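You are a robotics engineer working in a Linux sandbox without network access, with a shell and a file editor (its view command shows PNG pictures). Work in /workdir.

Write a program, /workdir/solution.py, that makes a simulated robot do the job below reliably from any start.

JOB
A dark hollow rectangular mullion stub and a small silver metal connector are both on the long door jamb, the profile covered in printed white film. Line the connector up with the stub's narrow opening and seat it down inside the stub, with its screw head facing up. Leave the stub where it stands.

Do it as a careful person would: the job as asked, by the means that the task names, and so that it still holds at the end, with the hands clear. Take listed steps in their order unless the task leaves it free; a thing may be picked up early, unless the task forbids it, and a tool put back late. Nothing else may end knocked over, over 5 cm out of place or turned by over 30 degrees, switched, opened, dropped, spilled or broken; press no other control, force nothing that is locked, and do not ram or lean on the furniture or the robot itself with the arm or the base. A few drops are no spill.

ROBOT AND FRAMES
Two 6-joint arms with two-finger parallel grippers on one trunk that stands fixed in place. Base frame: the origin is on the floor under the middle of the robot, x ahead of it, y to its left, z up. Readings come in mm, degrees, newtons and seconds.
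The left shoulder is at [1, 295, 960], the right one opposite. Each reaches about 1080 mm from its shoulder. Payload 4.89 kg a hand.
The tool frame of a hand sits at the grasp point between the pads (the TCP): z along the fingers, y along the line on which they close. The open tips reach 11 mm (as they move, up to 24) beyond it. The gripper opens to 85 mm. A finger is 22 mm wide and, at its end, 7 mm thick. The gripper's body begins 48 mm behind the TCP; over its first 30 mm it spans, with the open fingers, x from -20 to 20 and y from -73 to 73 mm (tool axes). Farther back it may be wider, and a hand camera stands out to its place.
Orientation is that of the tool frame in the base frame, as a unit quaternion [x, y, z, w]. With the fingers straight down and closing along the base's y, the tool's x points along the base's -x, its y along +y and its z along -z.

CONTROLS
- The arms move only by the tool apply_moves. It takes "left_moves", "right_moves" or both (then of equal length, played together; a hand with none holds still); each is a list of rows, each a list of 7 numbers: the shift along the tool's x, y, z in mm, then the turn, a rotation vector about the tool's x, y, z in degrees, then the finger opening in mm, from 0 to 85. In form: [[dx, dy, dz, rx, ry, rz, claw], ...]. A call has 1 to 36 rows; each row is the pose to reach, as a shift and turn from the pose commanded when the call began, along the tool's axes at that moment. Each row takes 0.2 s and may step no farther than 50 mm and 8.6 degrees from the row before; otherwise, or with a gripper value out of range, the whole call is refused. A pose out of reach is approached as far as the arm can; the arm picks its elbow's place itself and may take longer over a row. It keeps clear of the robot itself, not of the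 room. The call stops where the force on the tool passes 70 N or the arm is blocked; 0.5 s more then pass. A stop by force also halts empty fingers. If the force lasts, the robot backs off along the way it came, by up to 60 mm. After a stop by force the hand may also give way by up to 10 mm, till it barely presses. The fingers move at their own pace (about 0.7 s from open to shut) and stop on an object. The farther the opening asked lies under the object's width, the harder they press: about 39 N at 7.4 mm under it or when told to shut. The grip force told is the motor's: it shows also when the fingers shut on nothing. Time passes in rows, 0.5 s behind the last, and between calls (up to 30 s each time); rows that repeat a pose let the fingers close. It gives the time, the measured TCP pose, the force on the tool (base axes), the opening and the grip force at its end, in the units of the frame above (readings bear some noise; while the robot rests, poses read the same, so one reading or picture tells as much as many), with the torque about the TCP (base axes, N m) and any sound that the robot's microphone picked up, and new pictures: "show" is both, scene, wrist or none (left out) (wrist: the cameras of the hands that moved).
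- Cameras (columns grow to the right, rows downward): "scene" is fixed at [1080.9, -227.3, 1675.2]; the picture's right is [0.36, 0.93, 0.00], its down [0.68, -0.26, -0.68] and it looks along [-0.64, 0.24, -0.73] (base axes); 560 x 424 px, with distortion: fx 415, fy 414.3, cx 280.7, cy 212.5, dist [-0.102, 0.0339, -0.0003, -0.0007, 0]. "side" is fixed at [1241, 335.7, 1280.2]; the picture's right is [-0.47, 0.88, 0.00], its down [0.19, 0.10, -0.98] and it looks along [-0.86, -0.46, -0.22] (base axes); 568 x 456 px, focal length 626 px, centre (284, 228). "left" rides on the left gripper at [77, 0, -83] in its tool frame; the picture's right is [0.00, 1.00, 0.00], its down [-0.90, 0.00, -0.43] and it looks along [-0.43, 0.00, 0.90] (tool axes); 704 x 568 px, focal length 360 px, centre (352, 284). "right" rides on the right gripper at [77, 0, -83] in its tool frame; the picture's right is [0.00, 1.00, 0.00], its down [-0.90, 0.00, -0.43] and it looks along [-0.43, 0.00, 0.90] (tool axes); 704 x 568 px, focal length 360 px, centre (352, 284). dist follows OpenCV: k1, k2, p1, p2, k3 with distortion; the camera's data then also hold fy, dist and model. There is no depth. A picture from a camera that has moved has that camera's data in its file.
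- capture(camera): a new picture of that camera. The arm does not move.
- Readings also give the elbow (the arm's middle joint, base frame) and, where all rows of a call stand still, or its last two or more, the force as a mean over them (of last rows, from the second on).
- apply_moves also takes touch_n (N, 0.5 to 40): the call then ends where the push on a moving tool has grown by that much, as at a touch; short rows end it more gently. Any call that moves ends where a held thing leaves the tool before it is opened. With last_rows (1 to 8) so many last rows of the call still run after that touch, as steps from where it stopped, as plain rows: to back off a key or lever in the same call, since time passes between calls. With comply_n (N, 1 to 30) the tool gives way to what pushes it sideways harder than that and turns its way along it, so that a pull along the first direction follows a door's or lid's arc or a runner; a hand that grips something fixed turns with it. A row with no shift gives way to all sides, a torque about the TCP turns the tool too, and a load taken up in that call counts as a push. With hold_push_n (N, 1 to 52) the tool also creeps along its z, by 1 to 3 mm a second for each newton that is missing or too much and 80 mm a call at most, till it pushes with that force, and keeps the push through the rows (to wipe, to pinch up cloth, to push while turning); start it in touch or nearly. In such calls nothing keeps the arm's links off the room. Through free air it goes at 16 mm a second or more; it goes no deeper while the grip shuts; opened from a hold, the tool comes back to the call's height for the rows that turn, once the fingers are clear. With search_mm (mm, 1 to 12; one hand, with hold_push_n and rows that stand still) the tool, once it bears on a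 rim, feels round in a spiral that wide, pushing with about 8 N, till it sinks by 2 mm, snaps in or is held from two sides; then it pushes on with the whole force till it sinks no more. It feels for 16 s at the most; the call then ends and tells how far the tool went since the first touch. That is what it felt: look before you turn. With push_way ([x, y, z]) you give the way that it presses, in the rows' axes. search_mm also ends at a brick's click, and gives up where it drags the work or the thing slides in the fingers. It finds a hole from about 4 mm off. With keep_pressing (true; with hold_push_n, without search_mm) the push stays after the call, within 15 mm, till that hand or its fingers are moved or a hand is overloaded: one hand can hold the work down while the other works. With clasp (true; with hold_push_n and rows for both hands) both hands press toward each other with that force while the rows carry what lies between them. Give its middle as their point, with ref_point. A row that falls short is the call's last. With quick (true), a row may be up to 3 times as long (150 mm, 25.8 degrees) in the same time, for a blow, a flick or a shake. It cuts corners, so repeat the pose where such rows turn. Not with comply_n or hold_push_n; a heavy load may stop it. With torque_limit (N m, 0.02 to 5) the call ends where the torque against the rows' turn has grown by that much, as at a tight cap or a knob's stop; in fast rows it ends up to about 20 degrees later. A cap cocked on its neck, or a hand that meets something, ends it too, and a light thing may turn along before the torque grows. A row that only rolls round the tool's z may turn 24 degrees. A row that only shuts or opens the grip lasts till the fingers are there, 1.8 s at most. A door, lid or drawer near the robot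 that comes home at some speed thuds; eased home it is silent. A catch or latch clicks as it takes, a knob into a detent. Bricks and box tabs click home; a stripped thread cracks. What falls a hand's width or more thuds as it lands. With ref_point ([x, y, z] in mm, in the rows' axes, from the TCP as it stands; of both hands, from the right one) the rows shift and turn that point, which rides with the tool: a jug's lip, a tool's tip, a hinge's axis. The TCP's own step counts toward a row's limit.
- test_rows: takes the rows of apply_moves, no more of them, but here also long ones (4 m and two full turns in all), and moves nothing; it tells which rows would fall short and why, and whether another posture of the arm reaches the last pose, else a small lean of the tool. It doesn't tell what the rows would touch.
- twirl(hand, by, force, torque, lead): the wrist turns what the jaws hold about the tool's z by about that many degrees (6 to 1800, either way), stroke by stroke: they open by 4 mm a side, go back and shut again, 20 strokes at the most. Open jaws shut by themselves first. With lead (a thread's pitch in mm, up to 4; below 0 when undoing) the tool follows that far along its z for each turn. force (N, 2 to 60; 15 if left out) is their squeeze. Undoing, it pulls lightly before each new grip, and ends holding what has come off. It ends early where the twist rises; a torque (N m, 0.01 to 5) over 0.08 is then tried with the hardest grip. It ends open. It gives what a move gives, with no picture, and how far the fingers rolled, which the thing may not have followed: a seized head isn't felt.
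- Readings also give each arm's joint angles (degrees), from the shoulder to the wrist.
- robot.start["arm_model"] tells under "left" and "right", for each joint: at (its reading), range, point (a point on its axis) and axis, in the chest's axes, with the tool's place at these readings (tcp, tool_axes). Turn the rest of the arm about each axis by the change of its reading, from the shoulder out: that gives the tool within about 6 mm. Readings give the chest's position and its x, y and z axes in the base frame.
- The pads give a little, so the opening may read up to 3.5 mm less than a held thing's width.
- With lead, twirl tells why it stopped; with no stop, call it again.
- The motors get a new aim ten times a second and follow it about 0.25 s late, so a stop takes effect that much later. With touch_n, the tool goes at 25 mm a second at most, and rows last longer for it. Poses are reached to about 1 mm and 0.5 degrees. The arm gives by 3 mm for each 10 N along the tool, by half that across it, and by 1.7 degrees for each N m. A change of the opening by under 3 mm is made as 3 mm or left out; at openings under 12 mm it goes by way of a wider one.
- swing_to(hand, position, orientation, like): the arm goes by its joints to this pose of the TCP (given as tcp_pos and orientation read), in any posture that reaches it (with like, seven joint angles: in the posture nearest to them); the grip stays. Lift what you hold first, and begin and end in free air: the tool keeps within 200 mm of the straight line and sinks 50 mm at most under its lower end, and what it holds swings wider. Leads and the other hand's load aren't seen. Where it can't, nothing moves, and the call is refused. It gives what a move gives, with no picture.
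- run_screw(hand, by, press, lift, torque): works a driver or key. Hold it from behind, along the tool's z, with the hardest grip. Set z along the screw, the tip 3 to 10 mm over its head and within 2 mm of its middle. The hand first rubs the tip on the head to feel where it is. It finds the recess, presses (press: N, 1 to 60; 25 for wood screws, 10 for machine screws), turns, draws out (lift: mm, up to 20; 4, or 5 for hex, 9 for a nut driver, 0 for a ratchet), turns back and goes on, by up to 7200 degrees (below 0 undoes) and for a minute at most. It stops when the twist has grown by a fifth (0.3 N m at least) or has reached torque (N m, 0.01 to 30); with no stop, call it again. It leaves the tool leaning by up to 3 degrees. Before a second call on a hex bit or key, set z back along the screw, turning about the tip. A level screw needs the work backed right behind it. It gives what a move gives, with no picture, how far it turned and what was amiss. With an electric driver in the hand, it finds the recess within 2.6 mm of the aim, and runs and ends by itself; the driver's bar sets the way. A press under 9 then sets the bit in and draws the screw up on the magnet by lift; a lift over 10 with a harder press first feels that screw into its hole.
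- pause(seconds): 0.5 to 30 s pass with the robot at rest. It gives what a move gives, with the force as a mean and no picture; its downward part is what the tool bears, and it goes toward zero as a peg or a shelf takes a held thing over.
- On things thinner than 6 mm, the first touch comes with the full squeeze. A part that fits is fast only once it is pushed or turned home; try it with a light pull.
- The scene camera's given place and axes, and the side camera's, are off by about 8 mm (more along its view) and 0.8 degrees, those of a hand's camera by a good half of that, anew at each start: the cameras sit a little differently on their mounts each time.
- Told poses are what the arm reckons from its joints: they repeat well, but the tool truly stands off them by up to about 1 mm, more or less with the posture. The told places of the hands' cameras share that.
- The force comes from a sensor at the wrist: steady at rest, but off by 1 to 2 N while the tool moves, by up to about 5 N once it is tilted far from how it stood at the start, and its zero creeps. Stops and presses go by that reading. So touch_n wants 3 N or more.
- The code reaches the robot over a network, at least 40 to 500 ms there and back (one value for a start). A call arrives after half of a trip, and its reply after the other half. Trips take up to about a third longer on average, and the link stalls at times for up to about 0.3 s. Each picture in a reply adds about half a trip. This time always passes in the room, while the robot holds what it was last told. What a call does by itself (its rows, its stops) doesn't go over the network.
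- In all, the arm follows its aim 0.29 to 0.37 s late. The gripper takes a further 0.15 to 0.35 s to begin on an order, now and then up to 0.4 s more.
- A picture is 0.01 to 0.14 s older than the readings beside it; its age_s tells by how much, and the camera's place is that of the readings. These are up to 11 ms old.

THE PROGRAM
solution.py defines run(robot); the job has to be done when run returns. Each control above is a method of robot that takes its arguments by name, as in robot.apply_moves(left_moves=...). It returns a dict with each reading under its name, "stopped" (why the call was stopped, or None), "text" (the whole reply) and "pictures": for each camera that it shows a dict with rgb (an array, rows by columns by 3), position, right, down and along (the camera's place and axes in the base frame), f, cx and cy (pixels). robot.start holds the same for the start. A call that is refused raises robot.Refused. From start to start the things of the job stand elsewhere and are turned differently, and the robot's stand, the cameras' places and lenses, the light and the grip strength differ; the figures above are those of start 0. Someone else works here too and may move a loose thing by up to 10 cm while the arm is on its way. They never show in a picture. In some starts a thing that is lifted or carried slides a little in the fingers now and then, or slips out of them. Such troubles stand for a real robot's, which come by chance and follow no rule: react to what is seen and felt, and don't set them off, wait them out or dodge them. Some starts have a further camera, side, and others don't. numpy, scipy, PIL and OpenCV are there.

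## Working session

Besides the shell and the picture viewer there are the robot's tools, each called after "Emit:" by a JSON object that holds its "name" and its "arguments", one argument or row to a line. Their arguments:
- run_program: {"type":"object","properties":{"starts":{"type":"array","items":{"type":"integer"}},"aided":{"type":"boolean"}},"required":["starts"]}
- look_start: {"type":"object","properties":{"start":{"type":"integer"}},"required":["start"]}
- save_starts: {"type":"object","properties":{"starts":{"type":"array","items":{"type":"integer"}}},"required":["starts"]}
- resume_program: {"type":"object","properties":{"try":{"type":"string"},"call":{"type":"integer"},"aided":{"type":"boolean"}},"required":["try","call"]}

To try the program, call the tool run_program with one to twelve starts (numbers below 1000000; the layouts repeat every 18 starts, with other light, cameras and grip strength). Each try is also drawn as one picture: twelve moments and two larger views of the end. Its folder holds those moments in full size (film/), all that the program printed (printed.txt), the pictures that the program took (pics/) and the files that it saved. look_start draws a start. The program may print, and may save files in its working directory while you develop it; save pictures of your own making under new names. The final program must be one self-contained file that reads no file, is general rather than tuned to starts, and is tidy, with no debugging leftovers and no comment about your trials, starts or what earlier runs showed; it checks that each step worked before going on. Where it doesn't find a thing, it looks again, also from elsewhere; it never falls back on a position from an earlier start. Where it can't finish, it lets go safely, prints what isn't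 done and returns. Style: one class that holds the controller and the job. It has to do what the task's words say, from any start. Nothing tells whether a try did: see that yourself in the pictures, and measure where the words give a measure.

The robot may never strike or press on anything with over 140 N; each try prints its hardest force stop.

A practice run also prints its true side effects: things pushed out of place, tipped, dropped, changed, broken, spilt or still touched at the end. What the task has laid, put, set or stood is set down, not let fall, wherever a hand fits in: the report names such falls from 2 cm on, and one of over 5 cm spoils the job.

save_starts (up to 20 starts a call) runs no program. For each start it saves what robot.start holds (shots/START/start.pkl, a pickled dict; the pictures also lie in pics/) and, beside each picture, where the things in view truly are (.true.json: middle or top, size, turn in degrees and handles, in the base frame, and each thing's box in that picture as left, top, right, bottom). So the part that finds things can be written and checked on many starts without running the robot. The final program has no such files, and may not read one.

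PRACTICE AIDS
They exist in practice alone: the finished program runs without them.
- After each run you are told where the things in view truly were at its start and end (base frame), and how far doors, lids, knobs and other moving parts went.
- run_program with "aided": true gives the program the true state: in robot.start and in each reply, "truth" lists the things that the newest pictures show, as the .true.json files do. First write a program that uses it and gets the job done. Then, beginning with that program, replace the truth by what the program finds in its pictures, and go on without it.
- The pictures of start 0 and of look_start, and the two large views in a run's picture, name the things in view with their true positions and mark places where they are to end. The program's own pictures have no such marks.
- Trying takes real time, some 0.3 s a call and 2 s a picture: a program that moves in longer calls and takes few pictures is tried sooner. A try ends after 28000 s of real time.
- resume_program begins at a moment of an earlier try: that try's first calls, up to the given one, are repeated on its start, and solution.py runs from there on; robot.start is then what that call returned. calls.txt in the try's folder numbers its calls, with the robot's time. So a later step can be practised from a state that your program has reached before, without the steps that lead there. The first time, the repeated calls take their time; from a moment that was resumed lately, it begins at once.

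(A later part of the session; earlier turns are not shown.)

```bash
cd /workdir && wc -l main.py dbg.py && cat build.sh && sed -n 1,420p main.py
```

```text
  738 main.py
   53 dbg.py
  791 total
#!/bin/bash
cd /workdir
if [ "$1" = final ]; then cat main.py > solution.py; else cat main.py dbg.py > solution.py; fi
"""Seat the mullion connector inside the mullion stub on the door jamb."""
from functools import lru_cache
from itertools import product
from types import SimpleNamespace

import cv2
import numpy as np
from numpy.linalg import inv, norm
from scipy.spatial.transform import Rotation


def frame(x=0, y=0, z=0, yaw=0, pitch=0, roll=0):
    """Rigid transform: a shift (mm), then turns about z, y and x (degrees)."""
    (cz, cy, cx), (sz, sy, sx) = np.cos(np.radians([yaw, pitch, roll])), np.sin(np.radians([yaw, pitch, roll]))
    return np.array([[cz * cy, cz * sy * sx - sz * cx, cz * sy * cx + sz * sx, x],
                     [sz * cy, sz * sy * sx + cz * cx, sz * sy * cx - cz * sx, y],
                     [-sy, cy * sx, cy * cx, z],
                     [0, 0, 0, 1]])


def coords(pose):
    """The six numbers that frame() turns into this transform."""
    return np.r_[pose[:3, 3], np.degrees([np.arctan2(pose[1, 0], pose[0, 0]), -np.arcsin(np.clip(pose[2, 0], -1, 1)),
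                                          np.arctan2(pose[2, 1], pose[2, 2])])]


def moved(pose, points):
    return points @ pose[:3, :3].T + pose[:3, 3]


def lattice(*ranges):
    return np.array(list(product(*ranges)), float)


def span(half, step):
    return np.arange(-int(half / step), int(half / step) + 1) * step


def line(a, b, count, bright=(0, 0, 0)):
    """Samples of a straight edge: place, direction, and the brighter side where that is known."""
    a, b = np.array(a, float), np.array(b, float)
    places = a + (np.arange(count)[:, None] + 0.5) / count * (b - a)
    return np.hstack([places, np.tile([*(b - a) / norm(b - a), *bright], (count, 1))])


def arc(centre, radius, start, end, count, bright=0):
    angles = np.radians(start + (end - start) * (np.arange(count) + 0.5) / count)
    out = np.stack([np.cos(angles), np.sin(angles), 0 * angles], 1)
    return np.hstack([centre + radius * out, np.cross([0, 0, 1], out), bright * out])


def mirrored(rows, axes):
    rows = np.array(rows, float)
    for axis in axes:
        rows = np.vstack([rows, rows * np.where(np.arange(rows.shape[1]) % 3 == axis, -1, 1)])
    return rows


def solids(rows, axes):
    """Boxes as (lowest corner, highest corner), mirrored in the given axes."""
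    return np.sort(mirrored(np.reshape(rows, (-1, 6)), axes).reshape(-1, 2, 3), axis=1)


def model(edges, boxes, axes):
    edges = mirrored(np.vstack(edges), axes)
    return SimpleNamespace(points=edges[:, :3], along=edges[:, 3:6], bright=edges[:, 6:], boxes=solids(boxes, axes))


def stub_model():
    """Origin at the foot of the bore, x along it toward the T-shaped end."""
    top = 44.2

    def lengthwise(y, a, b, count, bright, z=top):
        return line((a, y, z), (b, y, z), count, (0, bright, 0))

    def crosswise(x, a, b, count, bright, z=top):
        return line((x, a, z), (x, b, z), count, (bright, 0, 0))

    edges = [lengthwise(27.1, -55, 53, 26, -1), lengthwise(24.4, -47, 50, 24, 1),
             lengthwise(27.1, -55, 53, 10, 1, 0), lengthwise(24.4, -47, 50, 5, -1, 0),
             lengthwise(9.8, 53.5, 58.5, 1, 1), lengthwise(12.2, 53.5, 58.5, 1, -1),
             crosswise(-55.9, 15, 27, 3, 1), crosswise(-53.7, 15, 24, 2, -1),
             crosswise(62.2, 0, 27, 7, -1), crosswise(62.2, 0, 27, 3, 1, 0),
             arc((-49, 14, top), 3.07, -55, 55, 2, -1), arc((48.7, 14, top), 3.07, 80, 280, 4, -1)]
    for x, bright, resume in ((-50, 1, 18), (-47.3, -1, 18), (50, 1, 18), (52.9, -1, 13), (59, 1, 13)):
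        edges += [crosswise(x, 0, 9.5, 3, bright), crosswise(x, resume, 24, (29 - resume) // 5, bright)]
    walls = [[-55.9, 24.4, 0, 53.5, 27.1, top], [-50, -1, 0, -47.3, 27.1, top], [50, -1, 0, 52.9, 27.1, top],
             [59, -1, 0, 62.2, 27.1, top], [-55.9, 15, 0, -53.7, 27.1, top]]
    return model(edges, walls, [1])


def connector_model():
    """Origin at the middle of the foot, x along it, z toward the screw head."""
    top, cheek, wedge, rib, plate = 29.2, 25, 21.3, 18.1, 8.7
    end_block = [line((30.1, 0, top), (30.1, 19, top), 6), line((20.5, 0, top), (20.5, 19, top), 6),
                 line((20.5, 19.6, top), (29, 19.6, top), 3), line((20, 20.9, plate), (29, 20.9, plate), 2),
                 line((30.4, 20.6, 10), (30.4, 20.6, 28), 5), line((18.2, 20, 10), (18.2, 20, 28), 5),
                 arc((24.5, 11, 29.5), 3.7, 0, 360, 6, 1)]
    side = [line((0, 16.4, cheek), (14, 16.4, cheek), 4), line((0, 20.7, cheek), (14, 20.7, cheek), 4),
            line((14.8, 17, cheek), (14.8, 20.5, cheek), 1), line((15, 20.7, 10), (15, 20.7, 24.5), 4),
            line((0, 20.7, 8), (14, 20.7, 8), 2)]
    middle = [line((11.5, 0, wedge), (11.5, 14, wedge), 4), line((0, 15.1, wedge), (10.5, 15.1, wedge), 3),
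              arc((0, 0, 31), 4.7, 0, 90, 3), *(line((12, y, rib), (17.5, y, rib), 1) for y in (1.1, 10.9, 13.1))]
    foot = [line((0, 18, 0.3), (29, 18, 0.3), 8), line((30.8, 0, 0.3), (30.8, 17, 0.3), 5),
            line((30.4, 18, 1), (30.4, 18, 7), 2)]
    blocks = [[18.5, -1, plate, 30, 19.5, top], [-1, 16.4, 8, 14.8, 20.7, cheek], [-1, -1, 6, 11.5, 15.1, wedge],
              [-1, -1, 0.3, 30.4, 18, plate + 1]]
    return model(end_block + side + middle + foot, blocks, [0, 1])


def tip_depth(opening):
    """How far the finger tips reach beyond the TCP."""
    return np.sqrt(57.5 ** 2 - (opening / 2 - 5.5) ** 2) - 33


def finger_model(opening):
    y, z = opening / 2, tip_depth(opening)
    edges = [line((11, y + 1.44, z - 35), (11, y + 1.44, z - 6), 10, (0, 1, 0)),
             line((11, y + 6.6, z - 35), (11, y + 6.6, z - 18), 6, (0, -1, 0)),
             line((11, y + 6.6, z - 13), (11, y + 6.6, z - 5), 3),
             line((-11, y + 0.1, z - 35), (-11, y + 0.1, z - 6), 10),
             line((-6, y + 0.1, z + 0.34), (6, y + 0.1, z + 0.34), 5),
             line((11, y + 2, z - 37.4), (11, y + 6, z - 37.4), 4, (0, 0, 1)),
             line((10, y + 1.5, z - 1.8), (10, y + 6, z - 1.8), 4)]
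    return model(edges, [], [1])


def hand_boxes(opening):
    y, z = opening / 2, tip_depth(opening)
    return solids([[-12, y - 1, z - 38, 12, y + 8, z + 1], [-10, y, z - 40, 10, y + 16, z - 6],
                   [-20, y - 6, z - 70, 20, y + 33, z - 38], [-36, -1, -140, 36, 60, -62]], [1])


STUB, CONNECTOR = stub_model(), connector_model()
NEAR = 200


def make_view(picture):
    """A picture with its edge directions and its camera's pose."""
    image = cv2.GaussianBlur(np.sqrt(picture["rgb"].astype(np.float32) + 8), (0, 0), 0.8)
    gx, gy = (cv2.Sobel(image, -1, *order, scale=1 / 8) for order in ((1, 0), (0, 1)))
    xx, yy, xy = (gx * gx).mean(2), (gy * gy).mean(2), (gx * gy).mean(2)
    directions = np.dstack([xx - yy, 2 * xy]) / (xx + yy + 0.2 ** 2)[..., None]
    u, _, vt = np.linalg.svd(np.array([picture[axis] for axis in ("right", "down", "along")], float).T)
    camera = frame(*picture["position"])
    camera[:3, :3] = u @ vt
    return SimpleNamespace(image=image, directions=cv2.GaussianBlur(directions, (0, 0), 1.8), camera=camera,
                           focus=picture["f"], centre=np.array([picture["cx"], picture["cy"]], float))


def pixels(view, points):
    """Where points, given in the camera's frame, lie in the picture."""
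    return view.focus * points[..., :2] / np.maximum(points[..., 2:], 1) + view.centre


def hidden(eye, points, boxes):
    rays = (points - eye)[:, None]
    rays = np.where(np.abs(rays) < 1e-6, 1e-6, rays)
    a, b = (boxes[:, 0] + 0.4 - eye) / rays, (boxes[:, 1] - 0.4 - eye) / rays
    enter, leave = np.minimum(a, b).max(2), np.maximum(a, b).min(2)
    return ((enter < leave) & (enter < 1) & (leave > 0)).any(1)


def outline(view, shape, pose, screens=()):
    """The model's edge samples that face the camera and lie behind none of the screens (boxes, pose)."""
    local = inv(view.camera) @ pose
    points = moved(local, shape.points)
    at = pixels(view, points)
    along = pixels(view, points + shape.along @ local[:3, :3].T) - at
    length = norm(along, axis=1)
    keep = length > 0.25 * view.focus / norm(points, axis=1)
    for boxes, place in ((shape.boxes, pose), *screens):
        into = inv(place) @ view.camera
        keep &= ~hidden(into[:3, 3], moved(into, points), boxes)
    along /= np.maximum(length, 1e-9)[:, None]
    across = along[:, ::-1] * [-1, 1]
    sign = np.sign(((pixels(view, points + shape.bright @ local[:3, :3].T) - at) * across).sum(1))
    inside = (at > 4).all(1) & (at < np.array(view.image.shape[1::-1]) - 5).all(1)
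    return SimpleNamespace(points=points, at=at, along=along, across=across, sign=sign, facing=keep, seen=keep & inside)


def scan(view, shape, poses, shifts, count, screens=()):
    """The likeliest few of all these poses under all these shifts (base axes), by edge direction."""
    offsets = (shifts @ view.camera[:3, :3]).astype(np.float32)
    found = []
    for pose in poses:
        edge = outline(view, shape, pose, screens)
        if edge.facing.sum() < 20:
            continue
        x, y, z = (offsets[:, k, None] + edge.points[edge.facing, k].astype(np.float32) for k in range(3))
        scale = np.float32(view.focus) / np.maximum(z, 1)
        cx, cy = view.centre.astype(np.float32)
        field = cv2.remap(view.directions, x * scale + cx, y * scale + cy, cv2.INTER_LINEAR)
        nx, ny = edge.across[edge.facing].T
        wanted = np.stack([nx * nx - ny * ny, 2 * nx * ny], 1).astype(np.float32)
        scores = field.reshape(len(shifts), -1) @ wanted.ravel() / len(wanted)
        found.append((scores.max(), frame(*shifts[scores.argmax()]) @ pose))
    return sorted(found, key=lambda hit: -hit[0])[:count]


def match(view, edge, reach):
    """For each seen edge sample: the offset (pixels) to the best real edge nearby, and how well that fits."""
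    at, along, across, sign = (a[edge.seen] for a in (edge.at, edge.along, edge.across, edge.sign))
    half = int(np.ceil(2.5 * reach)) + 1
    steps = np.arange(-half - 1, half + 1) + 0.5
    grid = (at[:, None, None] + steps[:, None] * across[:, None, None]
            + np.array([-1.5, 0, 1.5])[:, None, None] * along[:, None, None]).reshape(len(at), -1, 2)
    patch = cv2.remap(view.image, grid.astype(np.float32), None, cv2.INTER_LINEAR, borderMode=cv2.BORDER_REPLICATE)
    patch = patch.reshape(len(at), 3, len(steps), 3)
    rise = np.diff(patch.mean(1), axis=1)
    skew = (patch[:, 2] - patch[:, 0]) / 3
    power, skew = (rise ** 2).mean(2), (((skew[:, 1:] + skew[:, :-1]) / 2) ** 2).mean(2)
    good = np.clip((power - 3 * skew) / (power + 0.15 ** 2), 0, 1) * (sign[:, None] * rise.sum(2) >= 0)
    before, here, after = (np.sqrt(power[:, k:k + 2 * half - 1]) for k in range(3))
    peak = (here >= before) & (here > after)
    offset = np.arange(1 - half, half) + peak * 0.5 * (before - after) / np.minimum(before - 2 * here + after, -1e-9)
    score = peak * good[:, 1:-1] * np.exp(-0.5 * (offset / reach) ** 2)
    best = np.arange(len(at)), score.argmax(1)
    return offset[best], score[best]


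def refine(view, shape, pose, spread, screens=(), reaches=(3, 2, 1.5, 1, 1)):
    """Pull the model onto the picture's edges; spread is how far each of its six coordinates may be off."""
    spread, change = np.asarray(spread, float), np.zeros(6)
    local = inv(view.camera) @ pose
    for reach in np.multiply(reaches, np.clip(NEAR / norm(local[:3, 3]), 1, 2)):
        edge = outline(view, shape, pose @ frame(*change), screens)
        if edge.seen.sum() < 20:
            return SimpleNamespace(pose=pose, quality=0.0, share=0.0)
        offset, score = match(view, edge, reach)
        nudged = [pixels(view, moved(local @ frame(*(change + nudge)), shape.points[edge.seen]))
                  for nudge in 0.01 * np.eye(6)]
        slopes = ((np.array(nudged) - edge.at[edge.seen]) * edge.across[edge.seen]).sum(2).T / 0.01
        step = np.zeros(6)
        for _ in range(4):
            weight = score / (reach ** 2 + 2 * (slopes @ step - offset) ** 2)
            step = np.linalg.solve(slopes.T @ (slopes * weight[:, None]) + np.diag(spread ** -2),
                                   slopes.T @ (weight * offset) - change / spread ** 2)
        change += step
    return SimpleNamespace(pose=pose @ frame(*change), quality=score.mean(),
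                           share=edge.seen.sum() / outline(view, shape, pose).facing.sum())


HANDS = {"left": 1, "right": -1}
DOWN = frame(pitch=180)
MOUNT = frame(77, 0, -83, 90, 0, -25.5)
LENGTH, WIDTH, RIM = 62, 42, 45
BORE = frame(x=1.5)
JAMB_HEIGHT, FILM_HALF = 975, 47.2
REACH, LOW, HIGH, HOVER = 810, 22, RIM + 13, 65
FILM = model([line((-200, FILM_HALF, 0), (200, FILM_HALF, 0), 60, (0, -1, 0))], [], [1])
STUB_BULK = np.array([[-54.5, -27, 0], [63, 27, RIM]])


def film_contrast(view, pose, along, across):
    """How much a white band with dark grooves beside it stands out, for each place of its middle."""
    band = np.arange(across[0] - 55, across[-1] + 56)
    at = pixels(view, moved(inv(view.camera) @ pose, lattice(along, band, [0]))).reshape(len(along), -1, 2)
    grey = cv2.remap(view.image, at.astype(np.float32), None, cv2.INTER_LINEAR, borderMode=cv2.BORDER_REPLICATE).mean(2)

    def level(offset, width):
        return cv2.blur(grey, (width, 1))[:, 55 + offset:55 + offset + len(across)]

    return np.min([level(44, 5) - level(51, 5), level(-44, 5) - level(-51, 5),
                   level(0, 81) - level(51, 5), level(0, 81) - level(-51, 5)], axis=0)


def apart(a, b, symmetry=180):
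    """Coordinates of b in the frame a, for a thing that looks the same after a turn by symmetry."""
    gap = coords(inv(a) @ b)
    gap[3] = (gap[3] + symmetry / 2) % symmetry - symmetry / 2
    return gap


def level(pose):
    return frame(*coords(pose)[:4])


def filled(boxes):
    return np.vstack([lattice(*(np.linspace(a, b, int((b - a) / 8) + 2) for a, b in box.T)) for box in boxes])


@lru_cache(None)
def hand_points(opening):
    return filled([*hand_boxes(opening), np.array([[40, -28, -120], [105, 28, -66]])])


CONNECTOR_POINTS = filled([np.array([[-31, -21, 0], [31, 21, 30]])])


def posture(hand, tool):
    """For a tool pose: how far the arm is stretched, its last joint's angle and its heading."""
    side, fingers = HANDS[hand], tool[:3, 2]
    wrist = tool[:3, 3] - 242 * fingers - [60, 420 * side, 960]
    heading = np.arctan2(wrist[1], wrist[0]) + side * np.arcsin(134 / max(norm(wrist[:2]), 134))
    shoulder = np.array([-np.sin(heading), np.cos(heading), 0])
    link = np.cross(fingers, shoulder)
    link /= norm(link)
    twist = np.arctan2(link @ tool[:3, 1], -link @ tool[:3, 0])
    return norm(wrist - 100 * link + side * 134 * shoulder), np.degrees(twist), np.degrees(heading)


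def to_aim(hand, tool):
    """A tool pose as six coordinates, its yaw counted so that the wrist stays clear of its end stops."""
    aim, heading = coords(tool @ DOWN), posture(hand, tool)[2]
    aim[3] = heading + (aim[3] - heading + 180) % 360 - 180
    return aim


def to_tool(aim):
    return frame(*aim) @ DOWN


def reachable(hand, tool, spare=0):
    stretch, twist, _ = posture(hand, tool)
    return stretch <= REACH - spare and abs(twist) <= 168 - spare


def between(a, b, pace, turn=5.5):
    count = int(max(norm(b[:3] - a[:3]) / pace, norm(b[3:] - a[3:]) / turn)) + 1
    return np.linspace(a, b, count + 1)[1:]


def grip_on(turn, tilt):
    """The tool's pose on the connector; a turn of +-90 takes it by its ends, 0 or 180 by its cheeks."""
    width, height = (LENGTH, 24) if turn % 180 else (WIDTH, 21)
    return frame(0, 0, height, turn, tilt) @ DOWN @ frame(z=10 - tip_depth(width)), width


class Setback(Exception):
    """A step did not work; the job goes on from a fresh look."""


class ConnectorJob:
    def __init__(self, robot):
        self.robot = robot
        self.readings = dict(robot.start)
        self.opening = dict.fromkeys(HANDS, 85)
        self.mounts = {hand: [] for hand in HANDS}
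        self.hand = None
        self.jamb = self.jamb_end = self.stub = self.connector = None
        self.held = self.picked_at = None

    # Moving

    def tool(self, hand=None):
        hand = hand or self.hand
        pose = frame(*self.readings[hand + "_tcp_pos"])
        pose[:3, :3] = Rotation.from_quat(self.readings[hand + "_orientation"]).as_matrix()
        return pose

    def width(self):
        return self.readings[self.hand + "_gripper_width"]

    def send(self, rows, **options):
        rows = [[*map(float, row), float(self.opening[self.hand])] for row in rows]
        self.readings.update(self.robot.apply_moves(**{self.hand + "_moves": rows}, **options))
        return self.readings["stopped"]

    def set_fingers(self, opening):
        self.opening[self.hand] = opening
        self.send(np.zeros((3, 6)))

    def follow(self, stations, pace=30, origin=None, **options):
        """Take the tool through these poses; tells whether a touch ended the move."""
        origin = self.tool() if origin is None else origin
        aims = [to_aim(self.hand, origin)]
        for station in stations:
            aims += list(between(aims[-1], to_aim(self.hand, station), pace))
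        tools = [self.within_reach(to_tool(aim)) for aim in aims[1:]]
        while tools:
            rows = []
            while tools and len(rows) < 36:
                step = inv(origin) @ tools[0]
                turn = Rotation.from_matrix(step[:3, :3]).as_rotvec(degrees=True)
                if rows and norm(turn) > 85:
                    break
                rows.append([*step[:3, 3], *turn])
                last = tools.pop(0)
            stopped = self.send(rows, **options)
            self.check_hold()
            if stopped and "touch_n" in options:
                return True
            origin = self.tool()
            if stopped or norm(origin[:3, 3] - last[:3, 3]) > 5:
                raise Setback(f"the {self.hand} arm did not get there ({stopped})")
        return False

    def within_reach(self, tool):
        inward = np.array([60, 420 * HANDS[self.hand]]) - tool[:2, 3]
        while posture(self.hand, tool)[0] > REACH + 2:
            tool = frame(*inward / norm(inward)) @ tool
        return tool

    def travel(self, target):
        """Go to a pose, passing well above everything on the jamb."""
        here, safe = self.tool(), JAMB_HEIGHT + RIM + 55
        if norm(here[:3, 3] - target[:3, 3]) < 25 and norm(apart(here, target, 360)[3:]) < 15:
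            self.follow([target])
        else:
            self.follow([frame(z=max(0, safe - pose[2, 3])) @ pose for pose in (here, target)] + [target])

    def park(self):
        self.travel(frame(330, 400 * HANDS[self.hand], 1280) @ DOWN)

    def use(self, hand):
        """Make this the working hand, with the other one out of its way."""
        if hand != self.hand:
            self.hand = next(other for other in HANDS if other != hand)
            self.park()
            self.hand = hand

    def check_hold(self):
        if self.held and self.width() < self.held.width - 5:
            self.held = None
            raise Setback("the connector slipped out of the fingers")

    # Seeing

    def look(self):
```

```bash
cd /workdir && sed -n 420,1000p main.py
```

```text
    def look(self):
        """A picture from the working hand; the fingers in it show how its camera really sits."""
        self.readings.update(self.robot.pause(seconds=0.5))
        self.check_hold()
        view = make_view(self.robot.capture(camera=self.hand)["pictures"][self.hand])
        view.tool = view.camera @ inv(MOUNT)
        view.screens = [(hand_boxes(self.width()), view.tool)]
        mounts = self.mounts[self.hand]
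        if self.width() > 83:
            fingers = finger_model(self.width())
            shifts = lattice(span(14, 1.3), span(14, 1.3), span(24, 2)) @ view.camera[:3, :3].T
            (_, guess), = scan(view, fingers, [view.tool], shifts, 1)
            fit = refine(view, fingers, guess, [3, 3, 3, 0.3, 0.3, 0.3])
            if fit.quality > 0.55:
                mounts.append(coords(inv(fit.pose) @ view.camera))
        if not mounts:
            raise Setback(f"the {self.hand} camera does not show its fingers clearly")
        view.camera = view.tool @ frame(*np.median(mounts, axis=0))
        return view

    def look_from(self, x, y, height, lean=0):
        """Look down at the jamb from this place of the camera, leaning the view away from the robot."""
        turned = frame(pitch=-lean) @ frame(yaw=90 * HANDS[self.hand], pitch=25.5) @ DOWN
        self.opening[self.hand] = 85
        self.travel(frame(*np.array([x, y, JAMB_HEIGHT + height]) - moved(turned, MOUNT[:3, 3])) @ turned)
        return self.look()

    def find_jamb(self, view):
        across, tries = span(160, 1), []
        for yaw in span(12, 1):
            pose = frame(view.camera[0, 3] + 110, view.camera[1, 3], JAMB_HEIGHT, yaw)
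            contrast = film_contrast(view, pose, span(130, 10), across).mean(0)
            tries.append((contrast.max(), pose @ frame(y=across[contrast.argmax()])))
        contrast, pose = max(tries, key=lambda entry: entry[0])
        fit = refine(view, FILM, pose, [0.01, 3, 3, 1, 0.01, 0.01], view.screens)
        if contrast > 1 and fit.quality > 0.4:
            along = np.arange(-330, 100, 5)
            plain = film_contrast(view, fit.pose, along, [0])[:, 0] > 0.3 * contrast
            self.jamb = fit.pose @ frame(x=along[np.convolve(plain, np.ones(3), "valid").argmax()])

    def best_fit(self, view, shape, hits, screens):
        """The best of these rough poses of a thing that stands level, or None if none is convincing."""
        def fit(pose):
            return refine(view, shape, pose, [4, 4, 4, 4, 0.5, 0.5], screens)

        fits = [fit(pose) for _, pose in sorted(hits, key=lambda hit: -hit[0])[:12]]
        best = max((f for f in fits if f.share > 0.3), key=lambda f: f.quality, default=None)
        if best and shape is STUB:
            best = max(best, *(fit(best.pose @ frame(x, yaw=180)) for x in (2, 5, 8)), key=lambda f: f.quality)
        return best if best and best.quality > (0.52 if shape is STUB else 0.5) else None

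    def search(self, view, shape, screens=(), heights=(0,)):
        """Look for a thing along all of the jamb that this picture shows."""
        hits = []
        for x, z in product(range(0, 720, 90), heights):
            place = self.jamb @ frame(x, 0, z)
            at = pixels(view, moved(inv(view.camera), place[:3, 3]))
            if (np.abs(at - view.centre) < view.centre + 60).all():
                poses = [place @ frame(yaw=yaw) for yaw in range(0, 360 if shape is STUB else 180, 6)]
                hits += scan(view, shape, poses, lattice(span(46, 2.5), span(60, 2.5), [0]), 8)
        return self.best_fit(view, shape, hits, [*view.screens, *screens])

    def track(self, view, shape, pose, screens=()):
        """Look for a thing about where it was."""
        screens = [*view.screens, *screens]
        poses = [level(pose) @ frame(yaw=yaw) for yaw in span(6, 2)]
        hits = scan(view, shape, poses, lattice(span(12, 1), span(12, 1), span(4, 2)), 4, screens)
        return self.best_fit(view, shape, hits, screens)

    def stub_screen(self):
        return [] if self.stub is None else [(STUB.boxes, self.stub)]

    def survey(self):
        """Find the jamb, the stub and the connector from above; where one is missing, look from elsewhere."""
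        self.stub = self.connector = None
        rounds = [(0, 260, (0,)), (-60, 200, (0, RIM)), (60, 200, (0, RIM))]
        for attempt, (y, height, levels) in enumerate(rounds):
            self.use("left" if y > 0 else "right" if y < 0 else self.hand or "right")
            for x, lean in ((590, 0), (760, 0), (880, 20)):
                view = self.look_from(x, y, height, lean)
                if self.jamb is None:
                    self.find_jamb(view)
                if self.jamb is None:
                    continue
                stub = self.search(view, STUB) if self.stub is None else None
                if stub and stub.share > 0.7:
                    self.stub = level(stub.pose)
                part = self.search(view, CONNECTOR, self.stub_screen(), levels) if self.connector is None else None
                if part and part.share > 0.7:
                    self.connector = level(part.pose)
                if self.stub is not None and self.connector is not None:
                    return
        raise Setback("the stub was not found" if self.stub is None else "no upright connector was found")

    def see_connector(self, view):
        """Update the places of the loose connector and, if it is in view, of the stub."""
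        stub = self.track(view, STUB, self.stub)
        if stub and stub.share > 0.6:
            self.stub = level(stub.pose)
        part = (self.track(view, CONNECTOR, self.connector, self.stub_screen())
                or self.search(view, CONNECTOR, self.stub_screen()))
        if not part:
            raise Setback("the connector is not where it was")
        self.connector = level(part.pose) if abs(coords(inv(self.connector) @ part.pose)[3]) < 90 else level(part.pose) @ frame(yaw=180)

    def see_held(self, view):
        """Measure how the connector sits between the pads, and return its pose."""
        expected = view.tool @ inv(self.held.grip)
        pads = view.tool @ frame(z=12)
        poses = [pads @ frame(pitch=turn) @ inv(pads) @ expected for turn in span(20, 2.5)]
        shifts = lattice(span(10, 0.7), span(1.4, 0.7), span(14, 0.7)) @ view.tool[:3, :3].T
        spread = [1, 3, 3, 1, 0.5, 1.5] if self.held.width == LENGTH else [3, 1, 3, 1, 1.5, 0.5]
        hits = scan(view, CONNECTOR, poses, shifts, 4, view.screens) + [(0, expected)]
        fit = max((refine(view, CONNECTOR, pose, spread, view.screens) for _, pose in hits), key=lambda f: f.quality)
        if fit.quality < 0.36:
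            raise Setback("the connector does not sit properly in the fingers")
        self.held.grip = inv(fit.pose) @ view.tool
        return fit.pose

    def seated(self):
        gap = np.abs(apart(self.stub @ BORE, self.connector))
        return bool((gap[:4] < [19, 6, 5, 9]).all())

    # Planning

    def stub_gap(self, points):
        local = moved(inv(self.stub), points)
        return np.maximum(STUB_BULK[0] - local, local - STUB_BULK[1]).max(1).min()

    def room_for(self, tool, opening):
        """Whether the hand is clear of the stub, the jamb and the channel across the jamb's near end."""
        points = moved(tool, hand_points(opening))
        along, _, up = moved(inv(self.jamb), points).T
        return self.stub_gap(points) > 3 and up.min() > 2 and np.maximum(along, up - RIM).min() > 3

    def approach(self, part, grip):
        """Tool poses from the place for looking down to the grip."""
        tool = part @ grip
        return [tool @ frame(z=HOVER * share / tool[2, 2]) for share in (1, 0.7, 0.4, 0.2, 0)]

    def can_grip(self, hand, part, grip, width):
        way = self.approach(part, grip)
        return (all(reachable(hand, tool, 6) for tool in way) and self.room_for(way[-1], width)
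                and all(self.room_for(tool, width + 16) for tool in way))

    def route(self, hand, start, goal, grip, width):
        """Tool poses that carry the connector to above the goal: low over the jamb, high near the stub."""
        load = np.vstack([moved(inv(grip), CONNECTOR_POINTS), hand_points(width)])
        first = to_aim(hand, start @ grip)
        tools = [to_tool(aim) for aim in (first, *between(first, to_aim(hand, goal @ grip), 20))]
        tools = [frame(z=goal[2, 3] - moved(tool @ inv(grip), CONNECTOR_POINTS)[:, 2].min()) @ tool for tool in tools]
        near = [self.stub_gap(moved(frame(z=LOW - 8) @ tool, load)) < 6 for tool in tools]
        return [frame(z=HIGH if any(near[max(k - 1, 0):k + 2]) else LOW) @ tool for k, tool in enumerate(tools)]

    def can_carry(self, hand, start, goal, grip, width):
        return (reachable(hand, goal @ grip, 6)
                and all(reachable(hand, tool, 6) for tool in self.route(hand, start, goal, grip, width)))

    def plan_insertion(self, part):
        """The easiest way to take the connector by its ends straight into the stub, if there is one."""
        options = []
        for hand, turn, tilt, flip in product(HANDS, (-90, 90), span(15, 5), (0, 180)):
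            grip, width = grip_on(turn, tilt)
            goal = self.stub @ BORE @ frame(yaw=flip)
            swing = abs(to_aim(hand, goal @ grip)[3] - to_aim(hand, part @ grip)[3])
            stretch = max(posture(hand, place @ grip)[0] for place in (part, goal))
            cost = abs(tilt) + swing / 20 + max(0, stretch - 740) / 15 + 3 * (hand != self.hand)
            options.append(SimpleNamespace(hand=hand, grip=grip, width=width, goal=goal, cost=cost, final=True))
        return next((way for way in sorted(options, key=lambda way: way.cost)
                     if self.can_grip(way.hand, part, way.grip, way.width)
                     and self.can_carry(way.hand, part, way.goal, way.grip, way.width)), None)

    def plan_fetch(self, part):
        """A way to shift the connector along the jamb to where it can be taken by its ends, or else nearer."""
        grips = [(abs(tilt) + 10 * (turn % 180 == 0) + 3 * (hand != self.hand), hand, *grip_on(turn, tilt))
                 for hand, turn, tilt in product(HANDS, (-90, 0, 90, 180), span(55, 5))]
        grips = [entry for entry in sorted(grips, key=lambda entry: entry[0]) if self.can_grip(entry[1], part, *entry[2:])]
        spots = []
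        for x, yaw in product(range(60, 520, 20), (0, -30, 30, -60, 60, 90)):
            spot = frame(*moved(self.jamb, np.array([x, 0, 0]))[:2], self.stub[2, 3], coords(part)[3] + yaw)
            if self.stub_gap(moved(spot, CONNECTOR_POINTS)) > 15 and abs(yaw) < 1:
                then = self.plan_insertion(spot)
                shift = norm(spot[:3, 3] - part[:3, 3])
                if then or spot[0, 3] < part[0, 3] - 25:
                    spots.append((then.cost + shift / 15 if then else 1000 + x, spot))
        for (_, spot), (_, hand, grip, width) in product(sorted(spots, key=lambda entry: entry[0]), grips):
            if self.can_grip(hand, spot, grip, width) and self.can_carry(hand, part, spot, grip, width):
                return SimpleNamespace(hand=hand, grip=grip, width=width, goal=spot, final=False)
        raise Setback("neither hand can get at the connector")

    # The job

    def pick(self):
        """Grip the connector, planning anew as long as it turns out to lie elsewhere."""
        for _ in range(5):
            planned_for = self.connector
            plan = self.plan_insertion(planned_for) or self.plan_fetch(planned_for)
            self.use(plan.hand)
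            self.opening[self.hand] = 85
            self.travel(self.approach(planned_for, plan.grip)[0])
            view = self.look()
            self.see_connector(view)
            gap = apart(planned_for, self.connector)
            if norm(gap[:3]) < 8 and abs(gap[3]) < 5:
                break
        else:
            raise Setback("the connector does not stay in one place")
        way = self.approach(self.connector, plan.grip)
        self.opening[self.hand] = plan.width + 16
        self.follow(way[1:3], 15, view.tool)
        if self.follow(way[3:], 5, touch_n=5):
            raise Setback("the fingers touched something on the way down")
        view = self.look()
        part = refine(view, CONNECTOR, self.connector, [3, 3, 2, 3, 0.5, 0.5], view.screens, (6, 4, 3, 2, 1.5, 1, 1))
        if part.quality < 0.36:
            raise Setback("the connector is not between the fingers")
        self.set_fingers(plan.width - 9)
        if abs(self.width() - plan.width) > 3.5:
            raise Setback("the fingers did not close on the connector")
        self.held = SimpleNamespace(grip=inv(self.connector) @ view.tool, width=plan.width)
        self.picked_at = self.connector
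        return plan

    def carry(self, goal):
        way = self.route(self.hand, self.tool() @ inv(self.held.grip), goal, self.held.grip, self.held.width)
        self.follow(way[:1], 10)
        self.see_held(self.look())
        self.follow(self.route(self.hand, self.tool() @ inv(self.held.grip), goal, self.held.grip, self.held.width), 22)

    def lower(self, goal, origin=None):
        """Lower the connector on to the goal till it touches; tells whether it got all the way down."""
        touched = self.follow([goal @ frame(z=-6) @ self.held.grip], 4, origin, touch_n=4)
        self.connector = self.tool() @ inv(self.held.grip)
        return touched and self.connector[2, 3] - goal[2, 3] < 12

    def release(self, margin):
        """Open the fingers by this margin and draw them back up."""
        width, grip, self.held = self.held.width, self.held.grip, None
        self.set_fingers(width + margin)
        return grip

    def set_down(self, spot):
        self.carry(spot)
        if not self.lower(spot):
            raise Setback("the connector did not come to stand on the jamb")
        self.connector = level(self.connector)
        grip = self.release(16)
        self.follow(self.approach(self.connector, grip)[::-1], 15)

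    def line_up(self, goal):
        """Bring the connector just over the bore by what the hand's camera shows of both."""
        for _ in range(6):
            view = self.look()
            part = self.see_held(view)
            screens = [(CONNECTOR.boxes, part)]
            stub = self.track(view, STUB, self.stub, screens) or self.search(view, STUB, screens)
            if not stub:
                raise Setback("the stub is not where it was")
            self.stub = level(stub.pose)
            goal = min((self.stub @ BORE @ frame(yaw=flip) for flip in (0, 180)), key=lambda g: abs(apart(goal, g, 360)[3]))
            gap = apart(goal, part, 360)
            if (np.abs(gap[[0, 1, 3, 5]]) < [1.2, 0.7, 0.8, 2.5]).all():
                return goal, view.tool
            self.follow([goal @ frame(z=HIGH if norm(gap[:2]) > 3 else RIM + 6) @ self.held.grip], 15, view.tool)
        raise Setback("the connector could not be lined up with the stub")

    def insert(self, goal):
        self.carry(goal)
        for _ in range(4):
            goal, origin = self.line_up(goal)
            if self.lower(goal, origin):
                self.release(3.5)
                self.follow([frame(z=HOVER) @ self.tool()], 8)
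                return
            print("The connector caught on the stub; lining it up again.")
            self.follow([goal @ frame(z=HIGH) @ self.held.grip], 8)
        raise Setback("the connector does not go into the stub")

    def check(self):
        """Look whether the connector stands in the stub."""
        self.set_fingers(85)
        view = self.look()
        self.connector = level(self.connector)
        self.see_connector(view)

    def withdraw(self):
        """Put down whatever is held and lift the hand clear."""
        if self.held:
            self.follow([frame(z=max(0, self.stub[2, 3] + HIGH - (self.tool() @ inv(self.held.grip))[2, 3])) @ self.tool()], 10)
            self.set_down(self.picked_at)
        if self.hand:
            self.follow([frame(z=max(0, JAMB_HEIGHT + RIM + 55 - self.tool()[2, 3])) @ self.tool()], 10)

    def run(self):
        trouble, fresh = None, False
        for _ in range(10):
            try:
                if not fresh:
                    self.withdraw()
                    self.survey()
                    fresh = True
                if self.seated():
                    self.park()
                    print("The connector is seated in the stub, screw head up.")
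                    return
                plan = self.pick()
                if plan.final:
                    self.insert(plan.goal)
                    self.check()
                else:
                    self.set_down(plan.goal)
            except (Setback, self.robot.Refused) as setback:
                trouble, fresh = setback, False
                print(f"Setback: {setback}.")
        print(f"Not done: the connector is not seated in the stub ({trouble}).")


def run(robot):
    ConnectorJob(robot).run()
```

```bash
cd /workdir && cat dbg.py && cat lg.py && cat tp.py && ls && ls runs
```

```text
import pickle, time
_LOG = []
import io, builtins
_OUT = io.StringIO()
def print(*a):
    builtins.print(*a, file=_OUT)
    if str(a[0]).startswith(('Set', 'Not', 'The')): builtins.print(*a)
_TR = {}
np.set_printoptions(suppress=True, linewidth=200, precision=1)
class _Rob:
    def __init__(s, r): s.r = r; s.start = r.start; s.Refused = r.Refused; s.n = 0
    def __getattr__(s, name):
        def call(**kw):
            c = getattr(s.r, name)(**kw); s.n += 1
            for t in c.get('truth', []) or []: _TR[t['name']] = t
            if name == 'capture': s.pic = c['pictures'][kw['camera']]; s.fresh = {t['name']: t for t in c.get('truth', []) or []}
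            if c.get('stopped') and name != 'capture': print('   [call %d stopped: %s]' % (s.n, c['stopped'][:90]))
            return c
        return call
def _truth(r):
    o = {}
    if 'short mullion stub bore' in r.fresh: b = r.fresh['short mullion stub bore']; o['stub'] = frame(*b['top'], b['yaw'])
    if 'mullion connector' in r.fresh: c = r.fresh['mullion connector']; o['conn'] = frame(*c['centre'][:2], c['centre'][2] - 15, c['yaw']); o['tilt'] = c['tilt']
    return o
def _wrap(name, after):
    f = getattr(ConnectorJob, name)
    def g(self, *a, **k):
        r = f(self, *a, **k); after(self, r, *a); return r
    setattr(ConnectorJob, name, g)
def _look(self, v):
    import sys
    _LOG.append(dict(tag=sys._getframe(2).f_code.co_name, n=self.robot.n, hand=self.hand, pic={k: (cv2.imencode('.png', x)[1] if k == 'rgb' else x) for k, x in self.robot.pic.items()}, camera=v.camera, tool=v.tool, width=self.width(), truth=_truth(self.robot), stub=self.stub, conn=self.connector, held=self.held and self.held.grip.copy(), jamb=self.jamb, rd={k: x for k, x in self.readings.items() if k.startswith(self.hand) or k == 'time_s'}))
_wrap('look', _look)
def _fit(kind):
    def after(self, f, view, shape, *a):
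        key = 'stub' if shape is STUB else 'conn'; t = _truth(self.robot)
        print('  ', len(_LOG) - 1, _LOG[-1]['tag'], kind, key, '%.2f %.2f' % (f.quality, f.share) if f else None, coords(f.pose)[:4] if f else '', ('err', apart(t[key], f.pose)[:4]) if f and key in t else '')
    return after
_wrap('search', _fit('search')); _wrap('track', _fit('track'))
def _held(self, p, view):
    t = _truth(self.robot)
    print('  ', len(_LOG) - 1, _LOG[-1]['tag'], 'held', coords(inv(self.held.grip) ), ('err', apart(t['conn'], p)) if 'conn' in t else '')
_wrap('see_held', _held)
_wrap('pick', lambda self, p: print('picked', p.hand, p.width, 'final' if p.final else 'fetch', coords(p.grip @ DOWN)[3:5], coords(p.goal)[:4], 't', self.readings['time_s'], 'w', self.width()))
_wrap('lower', lambda self, ok, goal, *a: print('lowered', ok, apart(goal, self.connector), self.readings[self.hand + '_wrist_force'], 't', self.readings['time_s']))
_wrap('seated', lambda self, ok: print('seated', ok, apart(self.stub @ BORE, self.connector)[:4], 'stub', coords(self.stub)[:4], 'jamb', coords(self.jamb)[:4]))
def run(robot):
    job = ConnectorJob(_Rob(robot))
    try: job.run()
    finally:
        pickle.dump(_LOG, open('log.pkl', 'wb')); print('t', job.readings['time_s'], 'cpu', round(time.process_time())); open('dbg.txt','w').write(_OUT.getvalue())
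import pickle,glob,time,sys
from main import *
from dev import tile
np.set_printoptions(suppress=True,linewidth=200,precision=2)
def logs(run): return pickle.load(open(f'runs/{run}/log.pkl','rb'))
def rgb(e): return cv2.imdecode(e['pic']['rgb'],1)
def vw(e):
    p=dict(e['pic']); p['rgb']=rgb(e); v=make_view(p); v.rgb=p['rgb']; v.camera=e['camera']; v.tool=e['tool']; v.screens=[(hand_boxes(e['width']),v.tool)]; v.e=e
    return v
def draw(v,shape,pose,screens=(),im=None,k=2):
    if im is None: im=cv2.resize(v.rgb[:,:,::-1].copy(),None,fx=k,fy=k,interpolation=cv2.INTER_CUBIC)
    e=outline(v,shape,pose,screens)
    if e.seen.any():
        off,sc=match(v,e,1.)
        for a,b,s in zip(e.at[e.seen],e.along[e.seen],sc):
            p0,p1=((a+.5-b*1.5)*k-.5)*16,((a+.5+b*1.5)*k-.5)*16
            cv2.line(im,tuple(map(int,p0)),tuple(map(int,p1)),(0,int(255*s),int(255*(1-s))),1,cv2.LINE_AA,4)
    return im
def crop(v,im,pose,h,k=2):
    c=(pixels(v,moved(inv(v.camera)@pose,np.array([0,0,18.])))*k).astype(int)
    im=cv2.copyMakeBorder(im,2*h,2*h,2*h,2*h,0)
    return im[c[1]+2*h-int(h*.8):c[1]+2*h+int(h*.8),c[0]+h:c[0]+3*h]
from main import *
import time,pickle,sys
np.set_printoptions(suppress=True,linewidth=200,precision=0)
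class R: start={}
L=pickle.load(open('lay.pkl','rb'))
def go(b,c,e):
    J=ConnectorJob(R); J.hand='right'; J.stub=frame(*b[:2],975,b[2]); J.jamb=frame(e[0],e[1],975)
    part=frame(*c[:2],975,c[2]); s=''; t0=time.process_time()
    for _ in range(4):
        try: p=J.plan_insertion(part) or J.plan_fetch(part)
        except Setback as e: s+=' FAIL'; break
        s+=' | %s %d %s -> %s'%(p.hand,p.width,coords(p.grip@DOWN)[3:5],coords(p.goal)[[0,1,3]]); J.hand=p.hand
        if p.final: break
        part=p.goal
    return s+' %.1f'%(time.process_time()-t0)
if __name__=='__main__':
  for k in sorted(L): print(k,L[k][1],go(*L[k]))
base.py
build.sh
cal1.pkl
cal1.py
cal2.pkl
cal2.py
cal3.pkl
cal3.py
cd.pkl
cd2.pkl
collect.py
data.py
dbg.py
dev.py
dv.py
ev1.py
job.py
kin.py
lay.pkl
lay.py
lg.py
main.py
mdata.pkl
mdata.py
mfit.py
mfit2.py
pics
runs
s.txt
sd.pkl
see.py
shots
show.py
show2.py
show3.py
solution.py
start0
t1.py
t2.py
t3.py
t4.py
t5.py
t6.py
t7.py
t8.py
tp.py
v
vis.py
002_start4
003_start4
004_start4
005_start10
005_start12
005_start4
006_start0
006_start1
006_start2
006_start3
006_start4
006_start5
006_start6
006_start7
006_start8
007_start1
007_start11
007_start12
007_start2
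007_start5
007_start9
008_start0
008_start10
008_start13
008_start14
008_start15
008_start16
008_start17
008_start22
008_start3
008_start6
008_start7
008_start8
009_start0
009_start1
009_start14
010_start20
010_start21
010_start23
010_start24
010_start25
010_start26
010_start27
010_start28
010_start29
010_start30
010_start31
010_start33
```

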